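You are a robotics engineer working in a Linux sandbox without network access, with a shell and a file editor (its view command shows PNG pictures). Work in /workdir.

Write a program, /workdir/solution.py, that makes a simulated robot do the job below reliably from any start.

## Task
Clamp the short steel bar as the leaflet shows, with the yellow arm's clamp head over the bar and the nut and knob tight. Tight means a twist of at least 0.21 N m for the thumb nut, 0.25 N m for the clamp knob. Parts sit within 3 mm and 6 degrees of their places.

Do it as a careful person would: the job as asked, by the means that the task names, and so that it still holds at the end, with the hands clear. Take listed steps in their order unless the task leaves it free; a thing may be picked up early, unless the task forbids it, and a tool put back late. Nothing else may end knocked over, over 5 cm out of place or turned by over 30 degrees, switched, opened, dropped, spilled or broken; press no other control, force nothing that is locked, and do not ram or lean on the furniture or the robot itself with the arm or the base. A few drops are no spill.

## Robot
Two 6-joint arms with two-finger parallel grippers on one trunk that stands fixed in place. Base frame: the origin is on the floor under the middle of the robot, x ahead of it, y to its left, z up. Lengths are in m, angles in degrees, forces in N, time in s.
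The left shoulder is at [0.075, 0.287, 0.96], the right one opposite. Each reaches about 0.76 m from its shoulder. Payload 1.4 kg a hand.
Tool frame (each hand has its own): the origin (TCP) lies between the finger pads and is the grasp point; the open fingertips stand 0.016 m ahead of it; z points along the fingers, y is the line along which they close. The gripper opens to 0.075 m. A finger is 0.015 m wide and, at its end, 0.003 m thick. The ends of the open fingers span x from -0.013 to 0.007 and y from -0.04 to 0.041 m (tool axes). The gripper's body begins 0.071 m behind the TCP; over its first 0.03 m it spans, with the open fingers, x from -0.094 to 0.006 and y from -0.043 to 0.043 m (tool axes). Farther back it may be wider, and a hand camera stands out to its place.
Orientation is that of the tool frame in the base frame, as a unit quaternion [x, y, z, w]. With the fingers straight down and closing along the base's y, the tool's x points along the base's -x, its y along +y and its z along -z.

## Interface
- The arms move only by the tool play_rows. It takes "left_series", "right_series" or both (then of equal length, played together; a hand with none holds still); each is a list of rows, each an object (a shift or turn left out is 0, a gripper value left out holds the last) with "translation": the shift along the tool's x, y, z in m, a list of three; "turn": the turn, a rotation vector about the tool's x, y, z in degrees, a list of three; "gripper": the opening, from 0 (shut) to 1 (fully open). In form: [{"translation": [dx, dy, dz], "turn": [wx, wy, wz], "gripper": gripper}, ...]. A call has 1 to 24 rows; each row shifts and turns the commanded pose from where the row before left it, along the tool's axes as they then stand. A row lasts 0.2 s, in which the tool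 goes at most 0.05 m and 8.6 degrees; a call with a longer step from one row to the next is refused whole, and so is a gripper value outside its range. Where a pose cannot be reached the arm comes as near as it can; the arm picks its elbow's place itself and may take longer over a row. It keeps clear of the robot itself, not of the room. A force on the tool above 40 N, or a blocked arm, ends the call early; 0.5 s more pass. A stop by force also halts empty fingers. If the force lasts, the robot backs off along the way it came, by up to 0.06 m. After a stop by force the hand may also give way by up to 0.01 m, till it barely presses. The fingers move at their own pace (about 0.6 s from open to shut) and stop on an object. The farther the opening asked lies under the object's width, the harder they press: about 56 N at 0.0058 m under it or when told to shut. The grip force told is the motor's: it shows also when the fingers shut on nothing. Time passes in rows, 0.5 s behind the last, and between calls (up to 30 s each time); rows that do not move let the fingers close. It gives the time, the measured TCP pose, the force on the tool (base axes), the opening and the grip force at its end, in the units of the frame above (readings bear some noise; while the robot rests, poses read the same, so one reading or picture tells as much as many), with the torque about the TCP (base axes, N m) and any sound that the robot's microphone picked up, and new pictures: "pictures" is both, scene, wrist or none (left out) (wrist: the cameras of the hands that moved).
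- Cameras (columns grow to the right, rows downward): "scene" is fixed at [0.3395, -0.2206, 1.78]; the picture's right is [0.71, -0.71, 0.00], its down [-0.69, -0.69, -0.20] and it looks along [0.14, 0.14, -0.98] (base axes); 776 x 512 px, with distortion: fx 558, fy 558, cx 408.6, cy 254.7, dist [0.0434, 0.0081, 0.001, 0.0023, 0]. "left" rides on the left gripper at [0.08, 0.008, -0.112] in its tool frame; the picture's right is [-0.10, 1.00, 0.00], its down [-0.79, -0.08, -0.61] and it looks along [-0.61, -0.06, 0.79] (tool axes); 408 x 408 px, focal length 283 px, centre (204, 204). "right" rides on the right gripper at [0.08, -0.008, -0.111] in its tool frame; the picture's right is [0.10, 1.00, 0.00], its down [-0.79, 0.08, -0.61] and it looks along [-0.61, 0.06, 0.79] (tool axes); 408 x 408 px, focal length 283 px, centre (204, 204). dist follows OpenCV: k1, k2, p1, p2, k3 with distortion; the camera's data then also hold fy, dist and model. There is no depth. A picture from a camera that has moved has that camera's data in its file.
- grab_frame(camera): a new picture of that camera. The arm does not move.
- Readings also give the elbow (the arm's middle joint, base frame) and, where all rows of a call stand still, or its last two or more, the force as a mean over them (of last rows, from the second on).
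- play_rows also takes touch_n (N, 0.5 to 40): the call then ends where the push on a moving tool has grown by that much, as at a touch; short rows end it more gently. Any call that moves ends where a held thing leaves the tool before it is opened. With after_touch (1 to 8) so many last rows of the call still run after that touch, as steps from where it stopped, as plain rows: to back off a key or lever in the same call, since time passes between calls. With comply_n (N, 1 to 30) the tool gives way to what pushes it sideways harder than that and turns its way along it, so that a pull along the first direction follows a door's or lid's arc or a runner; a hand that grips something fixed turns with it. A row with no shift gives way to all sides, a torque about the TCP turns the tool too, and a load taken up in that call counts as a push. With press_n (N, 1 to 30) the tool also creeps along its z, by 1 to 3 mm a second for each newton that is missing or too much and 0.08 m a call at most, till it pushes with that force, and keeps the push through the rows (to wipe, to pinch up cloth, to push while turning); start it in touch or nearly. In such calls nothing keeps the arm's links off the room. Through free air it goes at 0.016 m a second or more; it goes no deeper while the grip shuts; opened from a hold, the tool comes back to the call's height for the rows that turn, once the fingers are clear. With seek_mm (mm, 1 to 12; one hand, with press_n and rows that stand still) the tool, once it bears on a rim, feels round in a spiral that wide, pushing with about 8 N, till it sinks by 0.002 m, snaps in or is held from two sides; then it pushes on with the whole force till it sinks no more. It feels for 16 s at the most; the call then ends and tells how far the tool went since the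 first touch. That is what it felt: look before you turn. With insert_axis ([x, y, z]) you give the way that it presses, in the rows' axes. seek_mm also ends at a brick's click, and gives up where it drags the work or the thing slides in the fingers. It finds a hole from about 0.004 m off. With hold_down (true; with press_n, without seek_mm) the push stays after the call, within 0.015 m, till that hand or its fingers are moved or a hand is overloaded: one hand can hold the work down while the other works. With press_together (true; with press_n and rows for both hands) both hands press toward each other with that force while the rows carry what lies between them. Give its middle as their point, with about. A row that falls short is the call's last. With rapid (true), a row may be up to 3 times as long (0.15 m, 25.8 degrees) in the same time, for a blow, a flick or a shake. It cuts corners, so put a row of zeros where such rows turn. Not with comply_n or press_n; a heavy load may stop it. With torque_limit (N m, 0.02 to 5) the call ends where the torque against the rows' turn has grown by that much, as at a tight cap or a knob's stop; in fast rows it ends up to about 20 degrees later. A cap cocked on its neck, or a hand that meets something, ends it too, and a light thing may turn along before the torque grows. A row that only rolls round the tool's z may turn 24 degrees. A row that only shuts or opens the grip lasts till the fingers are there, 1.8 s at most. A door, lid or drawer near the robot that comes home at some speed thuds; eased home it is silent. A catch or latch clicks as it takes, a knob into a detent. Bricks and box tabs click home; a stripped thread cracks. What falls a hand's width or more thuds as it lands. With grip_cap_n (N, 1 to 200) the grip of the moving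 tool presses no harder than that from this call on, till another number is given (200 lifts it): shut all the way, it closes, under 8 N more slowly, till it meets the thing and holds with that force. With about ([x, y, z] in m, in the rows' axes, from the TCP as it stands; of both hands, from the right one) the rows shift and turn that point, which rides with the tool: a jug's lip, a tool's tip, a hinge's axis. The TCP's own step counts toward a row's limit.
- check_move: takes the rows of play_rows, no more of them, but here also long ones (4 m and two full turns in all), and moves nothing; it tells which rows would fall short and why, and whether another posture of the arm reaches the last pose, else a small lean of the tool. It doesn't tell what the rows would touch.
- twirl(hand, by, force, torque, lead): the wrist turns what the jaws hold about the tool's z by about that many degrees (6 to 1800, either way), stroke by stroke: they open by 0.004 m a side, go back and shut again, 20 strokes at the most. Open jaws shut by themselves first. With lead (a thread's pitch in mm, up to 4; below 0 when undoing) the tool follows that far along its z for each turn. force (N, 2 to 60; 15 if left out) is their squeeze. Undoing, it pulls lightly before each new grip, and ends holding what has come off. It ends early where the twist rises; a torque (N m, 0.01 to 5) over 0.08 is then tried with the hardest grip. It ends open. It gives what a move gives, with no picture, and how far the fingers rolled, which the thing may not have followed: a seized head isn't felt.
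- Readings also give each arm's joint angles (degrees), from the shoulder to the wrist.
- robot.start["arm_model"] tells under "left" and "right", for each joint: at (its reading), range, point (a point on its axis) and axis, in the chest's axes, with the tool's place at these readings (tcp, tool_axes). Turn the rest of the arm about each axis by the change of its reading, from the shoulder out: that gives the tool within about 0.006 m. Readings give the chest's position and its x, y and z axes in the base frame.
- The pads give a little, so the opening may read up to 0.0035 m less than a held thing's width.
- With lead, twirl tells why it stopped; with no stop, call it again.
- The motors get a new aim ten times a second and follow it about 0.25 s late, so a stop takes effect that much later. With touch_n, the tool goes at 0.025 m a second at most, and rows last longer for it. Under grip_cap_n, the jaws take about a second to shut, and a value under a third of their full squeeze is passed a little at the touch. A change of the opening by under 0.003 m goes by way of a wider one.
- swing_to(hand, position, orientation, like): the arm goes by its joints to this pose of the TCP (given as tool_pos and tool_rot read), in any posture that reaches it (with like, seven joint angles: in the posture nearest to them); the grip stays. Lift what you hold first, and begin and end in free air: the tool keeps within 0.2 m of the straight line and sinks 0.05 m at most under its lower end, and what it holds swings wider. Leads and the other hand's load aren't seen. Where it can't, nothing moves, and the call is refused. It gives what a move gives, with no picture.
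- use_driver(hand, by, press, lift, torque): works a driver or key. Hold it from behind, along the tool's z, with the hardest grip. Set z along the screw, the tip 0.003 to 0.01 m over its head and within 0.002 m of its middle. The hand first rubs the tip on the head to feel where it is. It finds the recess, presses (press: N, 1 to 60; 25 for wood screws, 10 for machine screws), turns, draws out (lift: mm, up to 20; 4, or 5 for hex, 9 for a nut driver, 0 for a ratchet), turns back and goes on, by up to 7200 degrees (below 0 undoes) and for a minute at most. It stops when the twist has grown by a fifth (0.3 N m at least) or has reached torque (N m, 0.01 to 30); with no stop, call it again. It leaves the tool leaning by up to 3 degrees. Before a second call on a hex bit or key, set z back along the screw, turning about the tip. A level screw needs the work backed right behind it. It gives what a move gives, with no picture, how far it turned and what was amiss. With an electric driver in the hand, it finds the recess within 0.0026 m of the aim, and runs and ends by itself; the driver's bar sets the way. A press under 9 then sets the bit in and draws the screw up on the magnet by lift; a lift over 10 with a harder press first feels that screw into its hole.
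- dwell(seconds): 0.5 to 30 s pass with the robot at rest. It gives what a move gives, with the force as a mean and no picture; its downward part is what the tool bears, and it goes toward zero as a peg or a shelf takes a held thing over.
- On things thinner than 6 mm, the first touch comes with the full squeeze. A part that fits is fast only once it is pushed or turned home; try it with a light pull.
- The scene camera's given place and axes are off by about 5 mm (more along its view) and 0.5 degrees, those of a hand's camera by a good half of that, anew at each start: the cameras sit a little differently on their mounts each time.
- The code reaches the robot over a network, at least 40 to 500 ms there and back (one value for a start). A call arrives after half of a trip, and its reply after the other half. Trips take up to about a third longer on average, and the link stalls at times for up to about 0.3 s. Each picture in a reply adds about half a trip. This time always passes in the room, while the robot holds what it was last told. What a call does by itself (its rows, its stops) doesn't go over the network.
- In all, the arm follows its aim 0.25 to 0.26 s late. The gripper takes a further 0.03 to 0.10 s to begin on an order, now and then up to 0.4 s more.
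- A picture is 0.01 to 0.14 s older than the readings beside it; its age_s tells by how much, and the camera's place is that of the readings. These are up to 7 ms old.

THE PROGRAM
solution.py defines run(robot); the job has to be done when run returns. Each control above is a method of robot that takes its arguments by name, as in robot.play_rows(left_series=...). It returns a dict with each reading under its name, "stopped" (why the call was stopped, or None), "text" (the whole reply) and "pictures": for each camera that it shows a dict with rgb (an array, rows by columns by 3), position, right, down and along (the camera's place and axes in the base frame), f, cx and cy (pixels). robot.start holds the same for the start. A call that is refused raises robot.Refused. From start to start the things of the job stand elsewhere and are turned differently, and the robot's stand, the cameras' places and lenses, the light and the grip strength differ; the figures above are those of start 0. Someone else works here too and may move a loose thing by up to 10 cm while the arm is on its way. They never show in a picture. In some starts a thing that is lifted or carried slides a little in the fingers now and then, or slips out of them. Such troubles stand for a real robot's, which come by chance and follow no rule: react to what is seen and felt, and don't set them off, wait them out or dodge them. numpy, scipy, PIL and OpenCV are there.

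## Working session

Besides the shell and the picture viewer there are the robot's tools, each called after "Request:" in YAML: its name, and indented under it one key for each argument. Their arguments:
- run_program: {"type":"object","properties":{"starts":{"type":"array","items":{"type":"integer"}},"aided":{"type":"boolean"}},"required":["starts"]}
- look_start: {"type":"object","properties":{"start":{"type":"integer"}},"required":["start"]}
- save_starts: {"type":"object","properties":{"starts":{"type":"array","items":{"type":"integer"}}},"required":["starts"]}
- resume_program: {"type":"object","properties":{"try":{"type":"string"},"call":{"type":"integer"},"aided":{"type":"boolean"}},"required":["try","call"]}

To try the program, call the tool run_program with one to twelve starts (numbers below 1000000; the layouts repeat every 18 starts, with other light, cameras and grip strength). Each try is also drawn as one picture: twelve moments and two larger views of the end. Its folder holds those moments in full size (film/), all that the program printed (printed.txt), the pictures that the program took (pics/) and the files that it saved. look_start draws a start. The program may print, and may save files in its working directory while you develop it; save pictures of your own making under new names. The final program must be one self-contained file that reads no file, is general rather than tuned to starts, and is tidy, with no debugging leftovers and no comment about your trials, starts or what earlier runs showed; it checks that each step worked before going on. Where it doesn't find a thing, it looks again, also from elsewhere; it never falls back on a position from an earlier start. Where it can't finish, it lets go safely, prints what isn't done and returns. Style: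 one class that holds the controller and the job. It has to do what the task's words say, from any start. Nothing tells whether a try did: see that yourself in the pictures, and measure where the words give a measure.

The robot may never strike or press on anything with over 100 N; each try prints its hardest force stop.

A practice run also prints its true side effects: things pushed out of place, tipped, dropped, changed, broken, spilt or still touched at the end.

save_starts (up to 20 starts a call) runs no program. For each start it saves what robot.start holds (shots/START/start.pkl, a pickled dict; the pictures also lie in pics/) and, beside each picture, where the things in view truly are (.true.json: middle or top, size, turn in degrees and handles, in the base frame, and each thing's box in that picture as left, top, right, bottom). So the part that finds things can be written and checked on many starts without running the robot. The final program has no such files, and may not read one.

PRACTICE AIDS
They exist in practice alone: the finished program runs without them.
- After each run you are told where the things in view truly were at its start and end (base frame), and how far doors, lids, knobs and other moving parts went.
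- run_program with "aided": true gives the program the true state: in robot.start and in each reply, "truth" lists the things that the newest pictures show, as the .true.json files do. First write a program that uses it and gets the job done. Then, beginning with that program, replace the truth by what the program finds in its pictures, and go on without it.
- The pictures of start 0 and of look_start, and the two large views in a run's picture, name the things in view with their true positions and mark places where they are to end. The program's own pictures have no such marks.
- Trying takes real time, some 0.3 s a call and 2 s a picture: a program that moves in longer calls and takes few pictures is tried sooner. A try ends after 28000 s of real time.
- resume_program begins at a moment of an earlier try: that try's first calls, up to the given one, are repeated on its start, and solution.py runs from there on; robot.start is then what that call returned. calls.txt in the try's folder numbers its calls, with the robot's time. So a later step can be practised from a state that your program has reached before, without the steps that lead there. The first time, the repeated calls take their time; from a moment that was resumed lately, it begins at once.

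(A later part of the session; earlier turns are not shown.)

View /workdir/v/a.png

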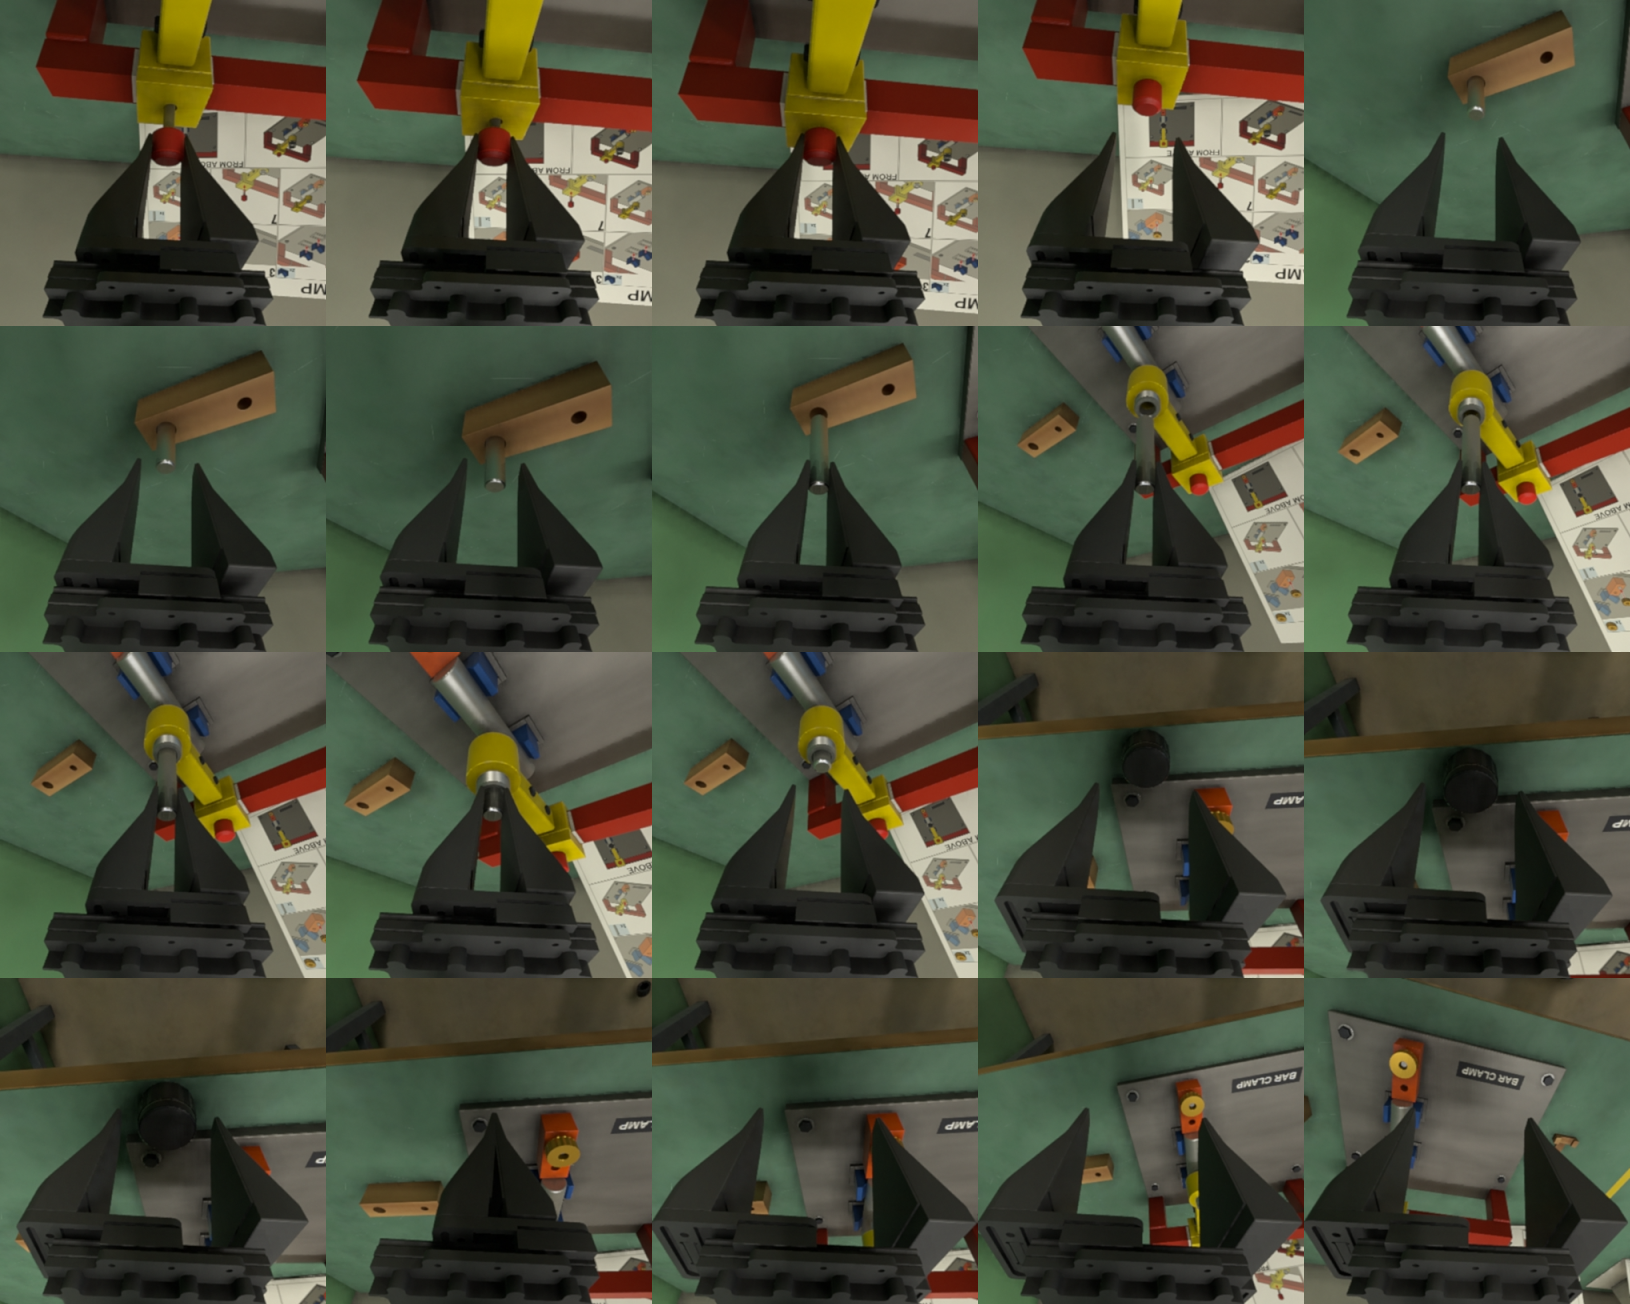

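View /workdir/v/b.png

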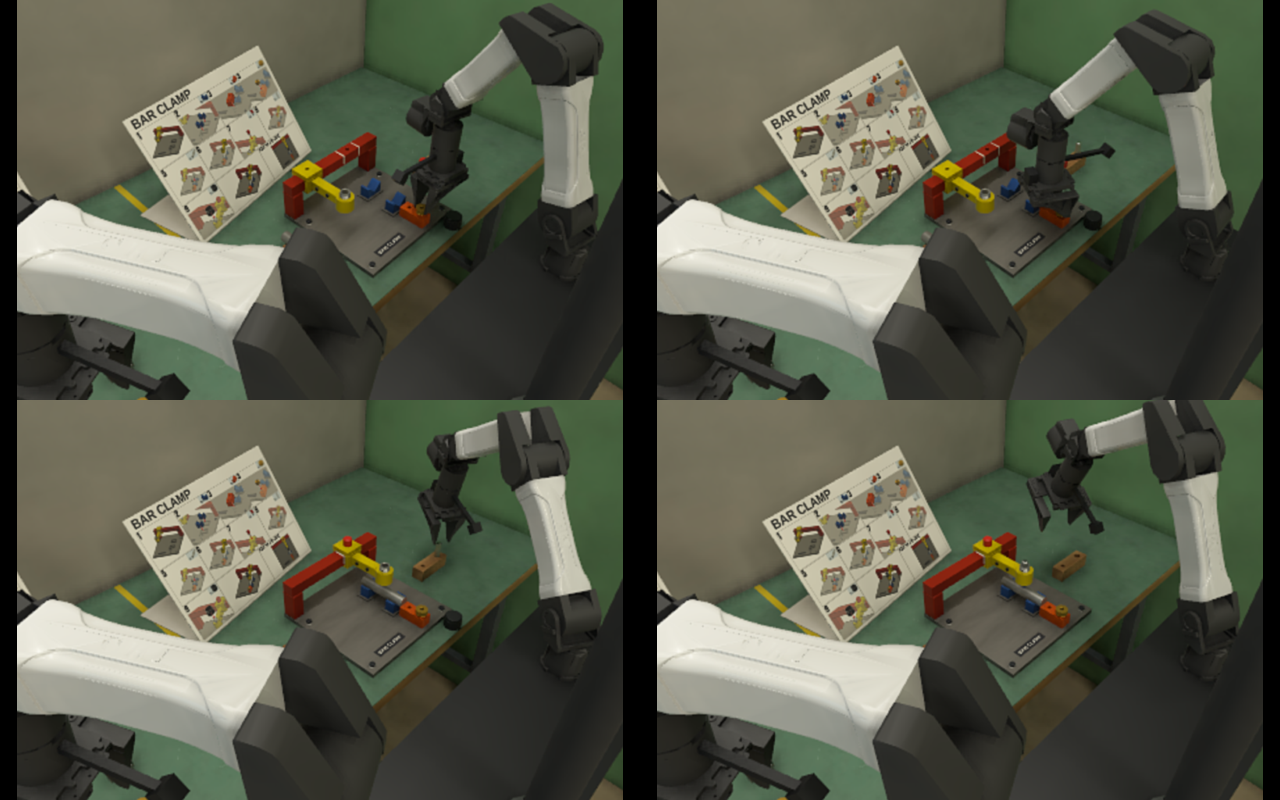

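Request:
run_program:
  starts: [577,579,580,583,584,586,587,589,591,592,593,594]

```text
start 577: the program ran to its end; ended at 1413 s after 720 calls; force stops 0; side effects: none; picture: runs/050_start577/film.png
truly, at the start (base frame, m): vee block middle [0.329, 0.34, 0.755], turned -94.0 degrees; vee block middle [0.256, 0.147, 0.755], turned -67.0 degrees; end stop middle [0.206, 0.241, 0.753], turned 86.0 degrees; short steel bar middle [0.361, 0.183, 0.76], turned -45.0 degrees; index pin middle [0.636, -0.106, 0.767], turned -45.0 degrees; small ram middle [0.679, -0.148, 0.776], turned -45.0 degrees; thumb nut middle [0.534, -0.162, 0.748], turned -137.0 degrees; clamp knob middle [0.699, -0.011, 0.754], turned -61.0 degrees; small clamp arm middle [0.483, 0.143, 0.832], slid to 0.0 (shut 0.0, open 0.164); leaflet middle [0.608, 0.319, 0.873], turned -49.0 degrees; shaft collar middle [0.155, 0.559, 0.748], turned -45.0 degrees
truly, at the end (base frame, m): vee block middle [0.554, 0.031, 0.767], turned 135.0 degrees; vee block middle [0.5, -0.023, 0.767], turned -45.0 degrees; end stop middle [0.46, -0.062, 0.765], turned -45.0 degrees; short steel bar middle [0.525, 0.003, 0.782], turned -45.0 degrees; index pin middle [0.608, 0.085, 0.851], turned -35.0 degrees; thumb nut middle [0.449, -0.074, 0.785], turned -109.0 degrees; clamp knob middle [0.527, 0.003, 0.86], turned 155.0 degrees; shaft collar middle [0.155, 0.559, 0.748], turned -45.0 degrees; leaflet middle [0.608, 0.319, 0.873], turned -49.0 degrees; flat parts box right back ear middle [0.043, 0.62, 0.741], turned to 0.0 degrees (shut 90.0, open 0.0); flat parts box right lid wing middle [0.093, 0.684, 0.741], turned to 0.0 degrees (shut 90.0, open 0.0)
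truly, parts that move: small clamp arm slides from 0 (shut) to 164 (open) mm: 0 at the start, 0 to 132.5 on the way, 130.4 at the end; flat parts box right back ear turns from 90 (shut) to 0 (open) degrees: 0 at the start, 0 to 0 on the way, 0 at the end; flat parts box right lid wing turns from 90 (shut) to 0 (open) degrees: 0 at the start, 0 to 0 on the way, 0 at the end
The bar is clamped.

start 579: the program ran to its end; ended at 1251 s after 537 calls; force stops 0; side effects: none; picture: runs/050_start579/film.png
truly, at the start (base frame, m): vee block middle [0.254, 0.35, 0.755], turned -152.0 degrees; vee block middle [0.291, 0.25, 0.755], turned -9.0 degrees; end stop middle [0.376, 0.451, 0.753], turned 29.0 degrees; short steel bar middle [0.361, 0.325, 0.76], turned -45.0 degrees; index pin middle [0.636, 0.035, 0.767], turned -45.0 degrees; small ram middle [0.679, -0.007, 0.776], turned -45.0 degrees; thumb nut middle [0.58, -0.027, 0.748], turned -169.0 degrees; clamp knob middle [0.682, 0.098, 0.754], turned -167.0 degrees; small clamp arm middle [0.483, 0.285, 0.832], slid to 0.0 (shut 0.0, open 0.164); leaflet middle [0.595, 0.488, 0.873], turned -53.0 degrees; steel pinion middle [0.099, 0.629, 0.748], turned -45.0 degrees; brass flange middle [0.028, 0.573, 0.749], turned -45.0 degrees; shaft collar middle [0.156, 0.7, 0.748], turned -45.0 degrees
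truly, at the end (base frame, m): vee block middle [0.5, 0.118, 0.767], turned -45.0 degrees; vee block middle [0.554, 0.172, 0.767], turned 135.0 degrees; end stop middle [0.461, 0.079, 0.765], turned 135.0 degrees; short steel bar middle [0.526, 0.144, 0.782], turned -45.0 degrees; index pin middle [0.607, 0.227, 0.851], turned -30.0 degrees; thumb nut middle [0.449, 0.068, 0.785], turned -145.0 degrees; clamp knob middle [0.525, 0.146, 0.86], turned 1.0 degrees; leaflet middle [0.595, 0.488, 0.873], turned -53.0 degrees; steel pinion middle [0.099, 0.629, 0.748], turned -45.0 degrees; brass flange middle [0.028, 0.573, 0.749], turned -45.0 degrees; small clamp arm middle [0.573, 0.194, 0.832], slid to 0.1281 (shut 0.0, open 0.164); shaft collar middle [0.156, 0.7, 0.748], turned -45.0 degrees
truly, parts that move: small clamp arm slides from 0 (shut) to 164 (open) mm: 0 at the start, 0 to 130.3 on the way, 128.1 at the end; flat parts box right side turns from 90 (shut) to 0 (open) degrees: 0 at the start, 0 to 0 on the way, 0 at the end
The bar is clamped.

start 580: the program ran to its end; ended at 1106 s after 604 calls; force stops 0; side effects: none; picture: runs/050_start580/film.png
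truly, at the start (base frame, m): vee block middle [0.22, 0.052, 0.755], turned 3.0 degrees; vee block middle [0.263, 0.191, 0.755], turned 178.0 degrees; end stop middle [0.274, 0.31, 0.753], turned 168.0 degrees; short steel bar middle [0.326, 0.148, 0.76], turned -45.0 degrees; index pin middle [0.601, -0.141, 0.767], turned -45.0 degrees; small ram middle [0.644, -0.184, 0.776], turned -45.0 degrees; thumb nut middle [0.619, -0.263, 0.748], turned -63.0 degrees; clamp knob middle [0.666, -0.033, 0.754], turned -73.0 degrees; small clamp arm middle [0.447, 0.108, 0.832], slid to 0.0 (shut 0.0, open 0.164); leaflet middle [0.531, 0.299, 0.873], turned -48.0 degrees
truly, at the end (base frame, m): vee block middle [0.464, -0.059, 0.767], turned -45.0 degrees; vee block middle [0.518, -0.005, 0.767], turned 135.0 degrees; end stop middle [0.426, -0.097, 0.765], turned 135.0 degrees; short steel bar middle [0.491, -0.032, 0.782], turned -45.0 degrees; index pin middle [0.572, 0.05, 0.851], turned 2.0 degrees; small ram middle [0.491, -0.031, 0.83], turned -16.0 degrees; thumb nut middle [0.414, -0.109, 0.785], turned -32.0 degrees; clamp knob middle [0.49, -0.031, 0.86], turned 123.0 degrees; leaflet middle [0.531, 0.299, 0.873], turned -48.0 degrees; flat parts box right back ear middle [0.007, 0.585, 0.741], turned to 0.0 degrees (shut 90.0, open 0.0); flat parts box right lid wing middle [0.057, 0.648, 0.741], turned to 0.0 degrees (shut 90.0, open 0.0); flat parts box right side middle [-0.05, 0.527, 0.741], turned to 0.0 degrees (shut 90.0, open 0.0)
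truly, parts that move: small clamp arm slides from 0 (shut) to 164 (open) mm: 0 at the start, 0 to 130.2 on the way, 128.5 at the end; flat parts box right back ear turns from 90 (shut) to 0 (open) degrees: 0 at the start, 0 to 0 on the way, 0 at the end; flat parts box right lid wing turns from 90 (shut) to 0 (open) degrees: 0 at the start, 0 to 0 on the way, 0 at the end; flat parts box right side turns from 90 (shut) to 0 (open) degrees: 0 at the start, 0 to 0 on the way, 0 at the end; flat parts box right front ear turns from 90 (shut) to 0 (open) degrees: -0 at the start, -0 to -0 on the way, -0 at the end
The bar is clamped.

start 583: the program ran to its end; ended at 1118 s after 594 calls; force stops 0; side effects: none; picture: runs/050_start583/film.png
truly, at the start (base frame, m): vee block middle [0.209, 0.087, 0.755], turned 5.0 degrees; vee block middle [0.237, 0.184, 0.755], turned 96.0 degrees; end stop middle [0.322, 0.238, 0.753], turned -64.0 degrees; short steel bar middle [0.326, 0.148, 0.76], turned -45.0 degrees; index pin middle [0.601, -0.141, 0.767], turned -45.0 degrees; small ram middle [0.643, -0.184, 0.776], turned -45.0 degrees; thumb nut middle [0.695, -0.137, 0.748], turned 82.0 degrees; clamp knob middle [0.522, -0.234, 0.754], turned -55.0 degrees; small clamp arm middle [0.447, 0.108, 0.832], slid to 0.0 (shut 0.0, open 0.164); leaflet middle [0.589, 0.274, 0.873], turned -52.0 degrees
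truly, at the end (base frame, m): vee block middle [0.464, -0.059, 0.767], turned -45.0 degrees; vee block middle [0.519, -0.005, 0.767], turned 135.0 degrees; end stop middle [0.425, -0.098, 0.765], turned 135.0 degrees; short steel bar middle [0.491, -0.033, 0.782], turned -45.0 degrees; index pin middle [0.573, 0.049, 0.851], turned 4.0 degrees; thumb nut middle [0.414, -0.109, 0.785], turned 164.0 degrees; clamp knob middle [0.493, -0.033, 0.86], turned 160.0 degrees; leaflet middle [0.589, 0.274, 0.873], turned -52.0 degrees; flat parts box right back ear middle [0.008, 0.585, 0.741], turned to 0.0 degrees (shut 90.0, open 0.0); flat parts box right lid wing middle [0.057, 0.648, 0.741], turned to 0.0 degrees (shut 90.0, open 0.0)
truly, parts that move: small clamp arm slides from 0 (shut) to 164 (open) mm: 0 at the start, 0 to 131.6 on the way, 131.6 at the end; flat parts box right lid wing turns from 90 (shut) to 0 (open) degrees: 0 at the start, 0 to 0 on the way, 0 at the end; flat parts box right side turns from 90 (shut) to 0 (open) degrees: 0 at the start, 0 to 0 on the way, 0 at the end; flat parts box right back ear turns from 90 (shut) to 0 (open) degrees: 0 at the start, 0 to 0 on the way, 0 at the end
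The bar is clamped.

start 584: the program ran to its end; ended at 1200 s after 661 calls; force stops 0; side effects: none; picture: runs/050_start584/film.png
truly, at the start (base frame, m): vee block middle [0.265, 0.106, 0.755], turned -46.0 degrees; vee block middle [0.487, 0.31, 0.755], turned 127.0 degrees; end stop middle [0.277, 0.332, 0.753], turned 66.0 degrees; short steel bar middle [0.361, 0.183, 0.76], turned -45.0 degrees; index pin middle [0.636, -0.106, 0.767], turned -45.0 degrees; small ram middle [0.679, -0.148, 0.776], turned -45.0 degrees; thumb nut middle [0.498, -0.202, 0.748], turned 131.0 degrees; clamp knob middle [0.636, -0.253, 0.754], turned -14.0 degrees; small clamp arm middle [0.483, 0.143, 0.832], slid to 0.0 (shut 0.0, open 0.164)
truly, at the end (base frame, m): vee block middle [0.554, 0.031, 0.767], turned -45.0 degrees; vee block middle [0.5, -0.023, 0.767], turned 135.0 degrees; end stop middle [0.46, -0.062, 0.765], turned -46.0 degrees; short steel bar middle [0.526, 0.003, 0.782], turned -45.0 degrees; index pin middle [0.608, 0.084, 0.851], turned -30.0 degrees; thumb nut middle [0.449, -0.074, 0.785], turned 159.0 degrees; clamp knob middle [0.528, 0.002, 0.86], turned -163.0 degrees; shaft collar middle [0.155, 0.559, 0.748], turned -45.0 degrees; flat parts box right back ear middle [0.043, 0.62, 0.741], turned to 0.0 degrees (shut 90.0, open 0.0); flat parts box right side middle [-0.015, 0.562, 0.741], turned to 0.0 degrees (shut 90.0, open 0.0); flat parts box right lid wing middle [0.093, 0.684, 0.741], turned to 0.0 degrees (shut 90.0, open 0.0)
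truly, parts that move: small clamp arm slides from 0 (shut) to 164 (open) mm: 0 at the start, 0 to 132 on the way, 131.9 at the end; flat parts box right back ear turns from 90 (shut) to 0 (open) degrees: 0 at the start, 0 to 0 on the way, 0 at the end; flat parts box right side turns from 90 (shut) to 0 (open) degrees: 0 at the start, 0 to 0 on the way, 0 at the end; flat parts box right lid wing turns from 90 (shut) to 0 (open) degrees: 0 at the start, 0 to 0 on the way, 0 at the end
The bar is clamped.

start 586: the program ran to its end; ended at 938 s after 510 calls; force stops 0; side effects: none; picture: runs/050_start586/film.png
truly, at the start (base frame, m): vee block middle [0.325, -0.085, 0.755], turned -127.0 degrees; vee block middle [0.44, 0.008, 0.755], turned -63.0 degrees; end stop middle [0.357, 0.009, 0.753], turned 31.0 degrees; short steel bar middle [0.485, -0.076, 0.76], turned -90.0 degrees; index pin middle [0.475, -0.475, 0.767], turned -90.0 degrees; small ram middle [0.475, -0.535, 0.776], turned -90.0 degrees; thumb nut middle [0.57, -0.55, 0.748], turned -8.0 degrees; clamp knob middle [0.316, -0.376, 0.754], turned -141.0 degrees; brass flange middle [0.425, 0.335, 0.749], turned -90.0 degrees; flat parts box right front ear middle [0.404, 0.458, 0.741], turned to -0.0 degrees (shut 90.0, open 0.0); steel pinion middle [0.515, 0.325, 0.748], turned -90.0 degrees; flat parts box right side middle [0.487, 0.458, 0.741], turned to 0.0 degrees (shut 90.0, open 0.0); flat parts box inner wall middle [0.358, 0.575, 0.741], turned to 0.0 degrees (shut 90.0, open 0.0); flat parts box wall top middle [0.381, 0.575, 0.741], turned to -0.0 degrees (shut 90.0, open 0.0); flat parts box front wall middle [0.405, 0.575, 0.741], turned to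 -0.0 degrees (shut 90.0, open 0.0); shaft collar middle [0.605, 0.335, 0.748], turned -90.0 degrees
truly, at the end (base frame, m): vee block middle [0.513, -0.32, 0.767], turned 90.0 degrees; vee block middle [0.437, -0.32, 0.767], turned -90.0 degrees; end stop middle [0.381, -0.32, 0.765], turned -90.0 degrees; short steel bar middle [0.473, -0.32, 0.782], turned -90.0 degrees; index pin middle [0.589, -0.321, 0.851], turned -22.0 degrees; thumb nut middle [0.365, -0.32, 0.785], turned 52.0 degrees; clamp knob middle [0.475, -0.322, 0.861], turned 122.0 degrees; small clamp arm middle [0.542, -0.322, 0.832], slid to 0.1315 (shut 0.0, open 0.164); steel pinion middle [0.515, 0.325, 0.748], turned -90.0 degrees; shaft collar middle [0.605, 0.335, 0.748], turned -90.0 degrees
truly, parts that move: flat parts box right front ear turns from 90 (shut) to 0 (open) degrees: -0 at the start, -0 to -0 on the way, -0 at the end; flat parts box right side turns from 90 (shut) to 0 (open) degrees: 0 at the start, 0 to 0 on the way, 0 at the end; flat parts box inner wall turns from 90 (shut) to 0 (open) degrees: 0 at the start, 0 to 0 on the way, 0 at the end; flat parts box wall top turns from 90 (shut) to 0 (open) degrees: -0 at the start, -0 to -0 on the way, -0 at the end; flat parts box front wall turns from 90 (shut) to 0 (open) degrees: -0 at the start, -0 to -0 on the way, -0 at the end; small clamp arm slides from 0 (shut) to 164 (open) mm: 0 at the start, 0 to 131.5 on the way, 131.5 at the end; flat parts box right back ear turns from 90 (shut) to 0 (open) degrees: 0 at the start, 0 to 0 on the way, 0 at the end; flat parts box left front ear turns from 90 (shut) to 0 (open) degrees: -0 at the start, -0 to -0 on the way, -0 at the end
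The bar is clamped.

start 587: the program ran to its end; ended at 324 s after 148 calls; force stops 0; side effects: none; picture: runs/050_start587/film.png
truly, at the start (base frame, m): vee block middle [0.244, 0.062, 0.755], turned -115.0 degrees; vee block middle [0.347, 0.278, 0.755], turned 104.0 degrees; end stop middle [0.195, 0.182, 0.753], turned -24.0 degrees; short steel bar middle [0.326, 0.148, 0.76], turned -45.0 degrees; index pin middle [0.601, -0.141, 0.767], turned -45.0 degrees; small ram middle [0.644, -0.184, 0.776], turned -45.0 degrees; thumb nut middle [0.535, -0.173, 0.748], turned -90.0 degrees; clamp knob middle [0.717, -0.197, 0.754], turned 47.0 degrees; small clamp arm middle [0.447, 0.108, 0.832], slid to 0.0 (shut 0.0, open 0.164)
truly, at the end (base frame, m): vee block middle [0.465, -0.059, 0.767], turned 135.0 degrees; vee block middle [0.518, -0.005, 0.767], turned 135.0 degrees; short steel bar middle [0.326, 0.148, 0.76], turned -45.0 degrees; index pin middle [0.601, -0.141, 0.767], turned -45.0 degrees; small ram middle [0.644, -0.184, 0.776], turned -45.0 degrees; thumb nut middle [0.535, -0.173, 0.748], turned -90.0 degrees; clamp knob middle [0.717, -0.197, 0.754], turned 47.0 degrees; shaft collar middle [0.12, 0.523, 0.748], turned -45.0 degrees; small clamp arm middle [0.449, 0.107, 0.832], slid to 0.0019 (shut 0.0, open 0.164); flat parts box right back ear middle [0.007, 0.585, 0.741], turned to 0.0 degrees (shut 90.0, open 0.0); flat parts box right lid wing middle [0.057, 0.648, 0.741], turned to 0.0 degrees (shut 90.0, open 0.0); leaflet middle [0.635, 0.292, 0.873], turned -50.0 degrees
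truly, parts that move: small clamp arm slides from 0 (shut) to 164 (open) mm: 0 at the start, 0 to 1.9 on the way, 1.9 at the end; flat parts box right back ear turns from 90 (shut) to 0 (open) degrees: 0 at the start, 0 to 0 on the way, 0 at the end; flat parts box right lid wing turns from 90 (shut) to 0 (open) degrees: 0 at the start, 0 to 0 on the way, 0 at the end; flat parts box right side turns from 90 (shut) to 0 (open) degrees: 0 at the start, 0 to 0 on the way, 0 at the end; flat parts box right front ear turns from 90 (shut) to 0 (open) degrees: -0 at the start, -0 to -0 on the way, -0 at the end
Stopped: the end stop was not found. Not done: end stop on its stud and dowel; thumb nut tight; bar in the vees at the stop; clamp arm between its marks; index pin in; ram in the clamp head; clamp knob tight.

start 589: the program ran to its end; ended at 1261 s after 659 calls; force stops 0; side effects: none; picture: runs/050_start589/film.png
truly, at the start (base frame, m): vee block middle [0.232, 0.055, 0.755], turned 54.0 degrees; end stop middle [0.325, 0.241, 0.753], turned -134.0 degrees; short steel bar middle [0.326, 0.148, 0.76], turned -45.0 degrees; index pin middle [0.601, -0.141, 0.767], turned -45.0 degrees; small ram middle [0.644, -0.184, 0.776], turned -45.0 degrees; thumb nut middle [0.658, -0.284, 0.748], turned -44.0 degrees; clamp knob middle [0.662, -0.03, 0.754], turned -47.0 degrees; small clamp arm middle [0.447, 0.108, 0.832], slid to 0.0 (shut 0.0, open 0.164)
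truly, at the end (base frame, m): vee block middle [0.518, -0.004, 0.767], turned -45.0 degrees; vee block middle [0.464, -0.058, 0.767], turned 135.0 degrees; end stop middle [0.425, -0.098, 0.765], turned -45.0 degrees; short steel bar middle [0.49, -0.033, 0.782], turned -45.0 degrees; index pin middle [0.573, 0.05, 0.851], turned 4.0 degrees; small ram middle [0.492, -0.032, 0.83], turned -56.0 degrees; thumb nut middle [0.414, -0.109, 0.785], turned -71.0 degrees; clamp knob middle [0.492, -0.032, 0.86], turned 149.0 degrees
truly, parts that move: small clamp arm slides from 0 (shut) to 164 (open) mm: 0 at the start, 0 to 130.4 on the way, 130.4 at the end; flat parts box right lid wing turns from 90 (shut) to 0 (open) degrees: 0 at the start, 0 to 0 on the way, 0 at the end
The bar is clamped.

start 591: the program ran to its end; ended at 1871 s after 1045 calls; force stops 0; side effects: none; picture: runs/050_start591/film.png
truly, at the start (base frame, m): vee block middle [0.238, 0.087, 0.755], turned 177.0 degrees; vee block middle [0.185, 0.246, 0.755], turned 83.0 degrees; end stop middle [0.37, 0.259, 0.753], turned 178.0 degrees; short steel bar middle [0.326, 0.148, 0.76], turned -45.0 degrees; index pin middle [0.601, -0.141, 0.767], turned -45.0 degrees; small ram middle [0.643, -0.184, 0.776], turned -45.0 degrees; thumb nut middle [0.555, -0.239, 0.748], turned 59.0 degrees; clamp knob middle [0.698, -0.056, 0.754], turned -174.0 degrees; small clamp arm middle [0.447, 0.108, 0.832], slid to 0.0 (shut 0.0, open 0.164); leaflet middle [0.706, 0.196, 0.873], turned -32.0 degrees
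truly, at the end (base frame, m): vee block middle [0.518, -0.005, 0.767], turned 135.0 degrees; vee block middle [0.465, -0.058, 0.767], turned -45.0 degrees; end stop middle [0.425, -0.098, 0.765], turned 135.0 degrees; short steel bar middle [0.49, -0.033, 0.782], turned -45.0 degrees; index pin middle [0.573, 0.049, 0.851], turned 29.0 degrees; thumb nut middle [0.414, -0.109, 0.785], turned 91.0 degrees; clamp knob middle [0.493, -0.033, 0.86], turned 22.0 degrees; shaft collar middle [0.12, 0.523, 0.748], turned -45.0 degrees; flat parts box right back ear middle [0.008, 0.585, 0.741], turned to 0.0 degrees (shut 90.0, open 0.0); flat parts box right lid wing middle [0.057, 0.648, 0.741], turned to 0.0 degrees (shut 90.0, open 0.0); flat parts box right side middle [-0.05, 0.527, 0.741], turned to 0.0 degrees (shut 90.0, open 0.0)
truly, parts that move: small clamp arm slides from 0 (shut) to 164 (open) mm: 0 at the start, 0 to 131.7 on the way, 131.6 at the end; flat parts box right back ear turns from 90 (shut) to 0 (open) degrees: 0 at the start, 0 to 0 on the way, 0 at the end; flat parts box right side turns from 90 (shut) to 0 (open) degrees: 0 at the start, 0 to 0 on the way, 0 at the end; flat parts box right lid wing turns from 90 (shut) to 0 (open) degrees: 0 at the start, 0 to 0 on the way, 0 at the end
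The bar is clamped.

start 592: the program ran to its end; ended at 1087 s after 502 calls; force stops 0; side effects: none; picture: runs/050_start592/film.png
truly, at the start (base frame, m): vee block middle [0.247, -0.155, 0.755], turned -80.0 degrees; vee block middle [0.529, -0.123, 0.755], turned -118.0 degrees; end stop middle [0.324, -0.066, 0.753], turned 134.0 degrees; short steel bar middle [0.385, -0.176, 0.76], turned -90.0 degrees; index pin middle [0.375, -0.575, 0.767], turned -90.0 degrees; small ram middle [0.375, -0.635, 0.776], turned -90.0 degrees; thumb nut middle [0.485, -0.675, 0.748], turned -64.0 degrees; clamp knob middle [0.257, -0.638, 0.754], turned 145.0 degrees; small clamp arm middle [0.443, -0.29, 0.832], slid to 0.0 (shut 0.0, open 0.164); brass flange middle [0.325, 0.235, 0.749], turned -90.0 degrees; flat parts box right front ear middle [0.303, 0.358, 0.741], turned to -0.0 degrees (shut 90.0, open 0.0); flat parts box right side middle [0.387, 0.358, 0.741], turned to 0.0 degrees (shut 90.0, open 0.0); steel pinion middle [0.415, 0.225, 0.748], turned -90.0 degrees; flat parts box front wall middle [0.305, 0.475, 0.741], turned to -0.0 degrees (shut 90.0, open 0.0); flat parts box right back ear middle [0.469, 0.358, 0.741], turned to 0.0 degrees (shut 90.0, open 0.0); flat parts box wall top middle [0.281, 0.475, 0.741], turned to -0.0 degrees (shut 90.0, open 0.0)
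truly, at the end (base frame, m): vee block middle [0.413, -0.42, 0.767], turned 90.0 degrees; vee block middle [0.337, -0.42, 0.767], turned 90.0 degrees; end stop middle [0.282, -0.42, 0.765], turned 90.0 degrees; short steel bar middle [0.375, -0.42, 0.782], turned -90.0 degrees; index pin middle [0.489, -0.419, 0.851], turned -21.0 degrees; thumb nut middle [0.265, -0.42, 0.785], turned 0.0 degrees; clamp knob middle [0.375, -0.419, 0.86], turned 6.0 degrees; small clamp arm middle [0.443, -0.419, 0.832], slid to 0.1292 (shut 0.0, open 0.164); flat parts box right front ear middle [0.303, 0.358, 0.741], turned to -0.0 degrees (shut 90.0, open 0.0); flat parts box inner wall middle [0.258, 0.475, 0.741], turned to 0.0 degrees (shut 90.0, open 0.0); flat parts box wall top middle [0.281, 0.475, 0.741], turned to -0.0 degrees (shut 90.0, open 0.0); flat parts box front wall middle [0.305, 0.475, 0.741], turned to -0.0 degrees (shut 90.0, open 0.0); flat parts box right side middle [0.387, 0.358, 0.741], turned to 0.0 degrees (shut 90.0, open 0.0); flat parts box middle [0.387, 0.475, 0.741], turned -90.0 degrees; brass flange middle [0.325, 0.235, 0.749], turned -90.0 degrees; flat parts box left front ear middle [0.303, 0.592, 0.741], turned to -0.0 degrees (shut 90.0, open 0.0)
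truly, parts that move: small clamp arm slides from 0 (shut) to 164 (open) mm: 0 at the start, 0 to 129.9 on the way, 129.2 at the end; flat parts box right front ear turns from 90 (shut) to 0 (open) degrees: -0 at the start, -0 to -0 on the way, -0 at the end; flat parts box right side turns from 90 (shut) to 0 (open) degrees: 0 at the start, 0 to 0 on the way, 0 at the end; flat parts box front wall turns from 90 (shut) to 0 (open) degrees: -0 at the start, -0 to -0 on the way, -0 at the end; flat parts box right back ear turns from 90 (shut) to 0 (open) degrees: 0 at the start, 0 to 0 on the way, 0 at the end; flat parts box wall top turns from 90 (shut) to 0 (open) degrees: -0 at the start, -0 to -0 on the way, -0 at the end; flat parts box inner wall turns from 90 (shut) to 0 (open) degrees: 0 at the start, 0 to 0 on the way, 0 at the end; flat parts box left front ear turns from 90 (shut) to 0 (open) degrees: -0 at the start, -0 to -0 on the way, -0 at the end
The bar is clamped.

start 593: the program ran to its end; ended at 1331 s after 678 calls; force stops 0; side effects: none; picture: runs/050_start593/film.png
truly, at the start (base frame, m): vee block middle [0.315, 0.377, 0.755], turned -90.0 degrees; vee block middle [0.237, 0.134, 0.755], turned -82.0 degrees; end stop middle [0.24, 0.229, 0.753], turned -34.0 degrees; short steel bar middle [0.361, 0.183, 0.76], turned -45.0 degrees; index pin middle [0.636, -0.106, 0.767], turned -45.0 degrees; small ram middle [0.679, -0.148, 0.776], turned -45.0 degrees; thumb nut middle [0.544, -0.213, 0.748], turned 137.0 degrees; clamp knob middle [0.724, -0.071, 0.754], turned 86.0 degrees; small clamp arm middle [0.483, 0.143, 0.832], slid to 0.0 (shut 0.0, open 0.164); leaflet middle [0.679, 0.231, 0.873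], turned -52.0 degrees
truly, at the end (base frame, m): vee block middle [0.553, 0.03, 0.767], turned 135.0 degrees; vee block middle [0.5, -0.023, 0.767], turned 135.0 degrees; end stop middle [0.46, -0.062, 0.765], turned -45.0 degrees; short steel bar middle [0.526, 0.003, 0.782], turned -45.0 degrees; index pin middle [0.609, 0.084, 0.851], turned -35.0 degrees; thumb nut middle [0.449, -0.074, 0.785], turned 138.0 degrees; clamp knob middle [0.528, 0.002, 0.86], turned -86.0 degrees; shaft collar middle [0.156, 0.559, 0.748], turned -45.0 degrees; flat parts box right back ear middle [0.043, 0.62, 0.741], turned to 0.0 degrees (shut 90.0, open 0.0); flat parts box right side middle [-0.015, 0.562, 0.741], turned to 0.0 degrees (shut 90.0, open 0.0); flat parts box right lid wing middle [0.093, 0.684, 0.741], turned to 0.0 degrees (shut 90.0, open 0.0)
truly, parts that move: small clamp arm slides from 0 (shut) to 164 (open) mm: 0 at the start, 0 to 131.6 on the way, 131.5 at the end; flat parts box right side turns from 90 (shut) to 0 (open) degrees: 0 at the start, 0 to 0 on the way, 0 at the end; flat parts box right lid wing turns from 90 (shut) to 0 (open) degrees: 0 at the start, 0 to 0 on the way, 0 at the end; flat parts box right back ear turns from 90 (shut) to 0 (open) degrees: 0 at the start, 0 to 0 on the way, 0 at the end; flat parts box right front ear turns from 90 (shut) to 0 (open) degrees: -0 at the start, -0 to -0 on the way, -0 at the end
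The bar is clamped.

start 594: the program ran to its end; ended at 1018 s after 543 calls; force stops 0; side effects: none; picture: runs/050_start594/film.png
truly, at the start (base frame, m): vee block middle [0.281, 0.017, 0.755], turned 48.0 degrees; vee block middle [0.231, 0.169, 0.755], turned -17.0 degrees; end stop middle [0.43, 0.236, 0.753], turned -115.0 degrees; short steel bar middle [0.361, 0.113, 0.76], turned -45.0 degrees; index pin middle [0.636, -0.177, 0.767], turned -45.0 degrees; small ram middle [0.679, -0.219, 0.776], turned -45.0 degrees; thumb nut middle [0.588, -0.274, 0.748], turned -10.0 degrees; clamp knob middle [0.67, -0.344, 0.754], turned -77.0 degrees; small clamp arm middle [0.483, 0.073, 0.832], slid to 0.0 (shut 0.0, open 0.164)
truly, at the end (base frame, m): vee block middle [0.553, -0.04, 0.767], turned -45.0 degrees; vee block middle [0.5, -0.094, 0.767], turned 135.0 degrees; end stop middle [0.46, -0.133, 0.765], turned 135.0 degrees; short steel bar middle [0.526, -0.068, 0.782], turned -45.0 degrees; index pin middle [0.608, 0.015, 0.851], turned 3.0 degrees; thumb nut middle [0.449, -0.145, 0.785], turned 14.0 degrees; clamp knob middle [0.526, -0.066, 0.86], turned 137.0 degrees; shaft collar middle [0.155, 0.488, 0.748], turned -45.0 degrees; flat parts box right back ear middle [0.043, 0.549, 0.741], turned to 0.0 degrees (shut 90.0, open 0.0); flat parts box right lid wing middle [0.093, 0.613, 0.741], turned to 0.0 degrees (shut 90.0, open 0.0); flat parts box right side middle [-0.015, 0.492, 0.741], turned to 0.0 degrees (shut 90.0, open 0.0); leaflet middle [0.236, 0.78, 0.873], turned -45.0 degrees
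truly, parts that move: small clamp arm slides from 0 (shut) to 164 (open) mm: 0 at the start, 0 to 130.9 on the way, 129 at the end; flat parts box right lid wing turns from 90 (shut) to 0 (open) degrees: 0 at the start, 0 to 0 on the way, 0 at the end; flat parts box right side turns from 90 (shut) to 0 (open) degrees: 0 at the start, 0 to 0 on the way, 0 at the end; flat parts box right front ear turns from 90 (shut) to 0 (open) degrees: -0 at the start, -0 to -0 on the way, -0 at the end; flat parts box right back ear turns from 90 (shut) to 0 (open) degrees: 0 at the start, 0 to 0 on the way, 0 at the end
The bar is clamped.
```

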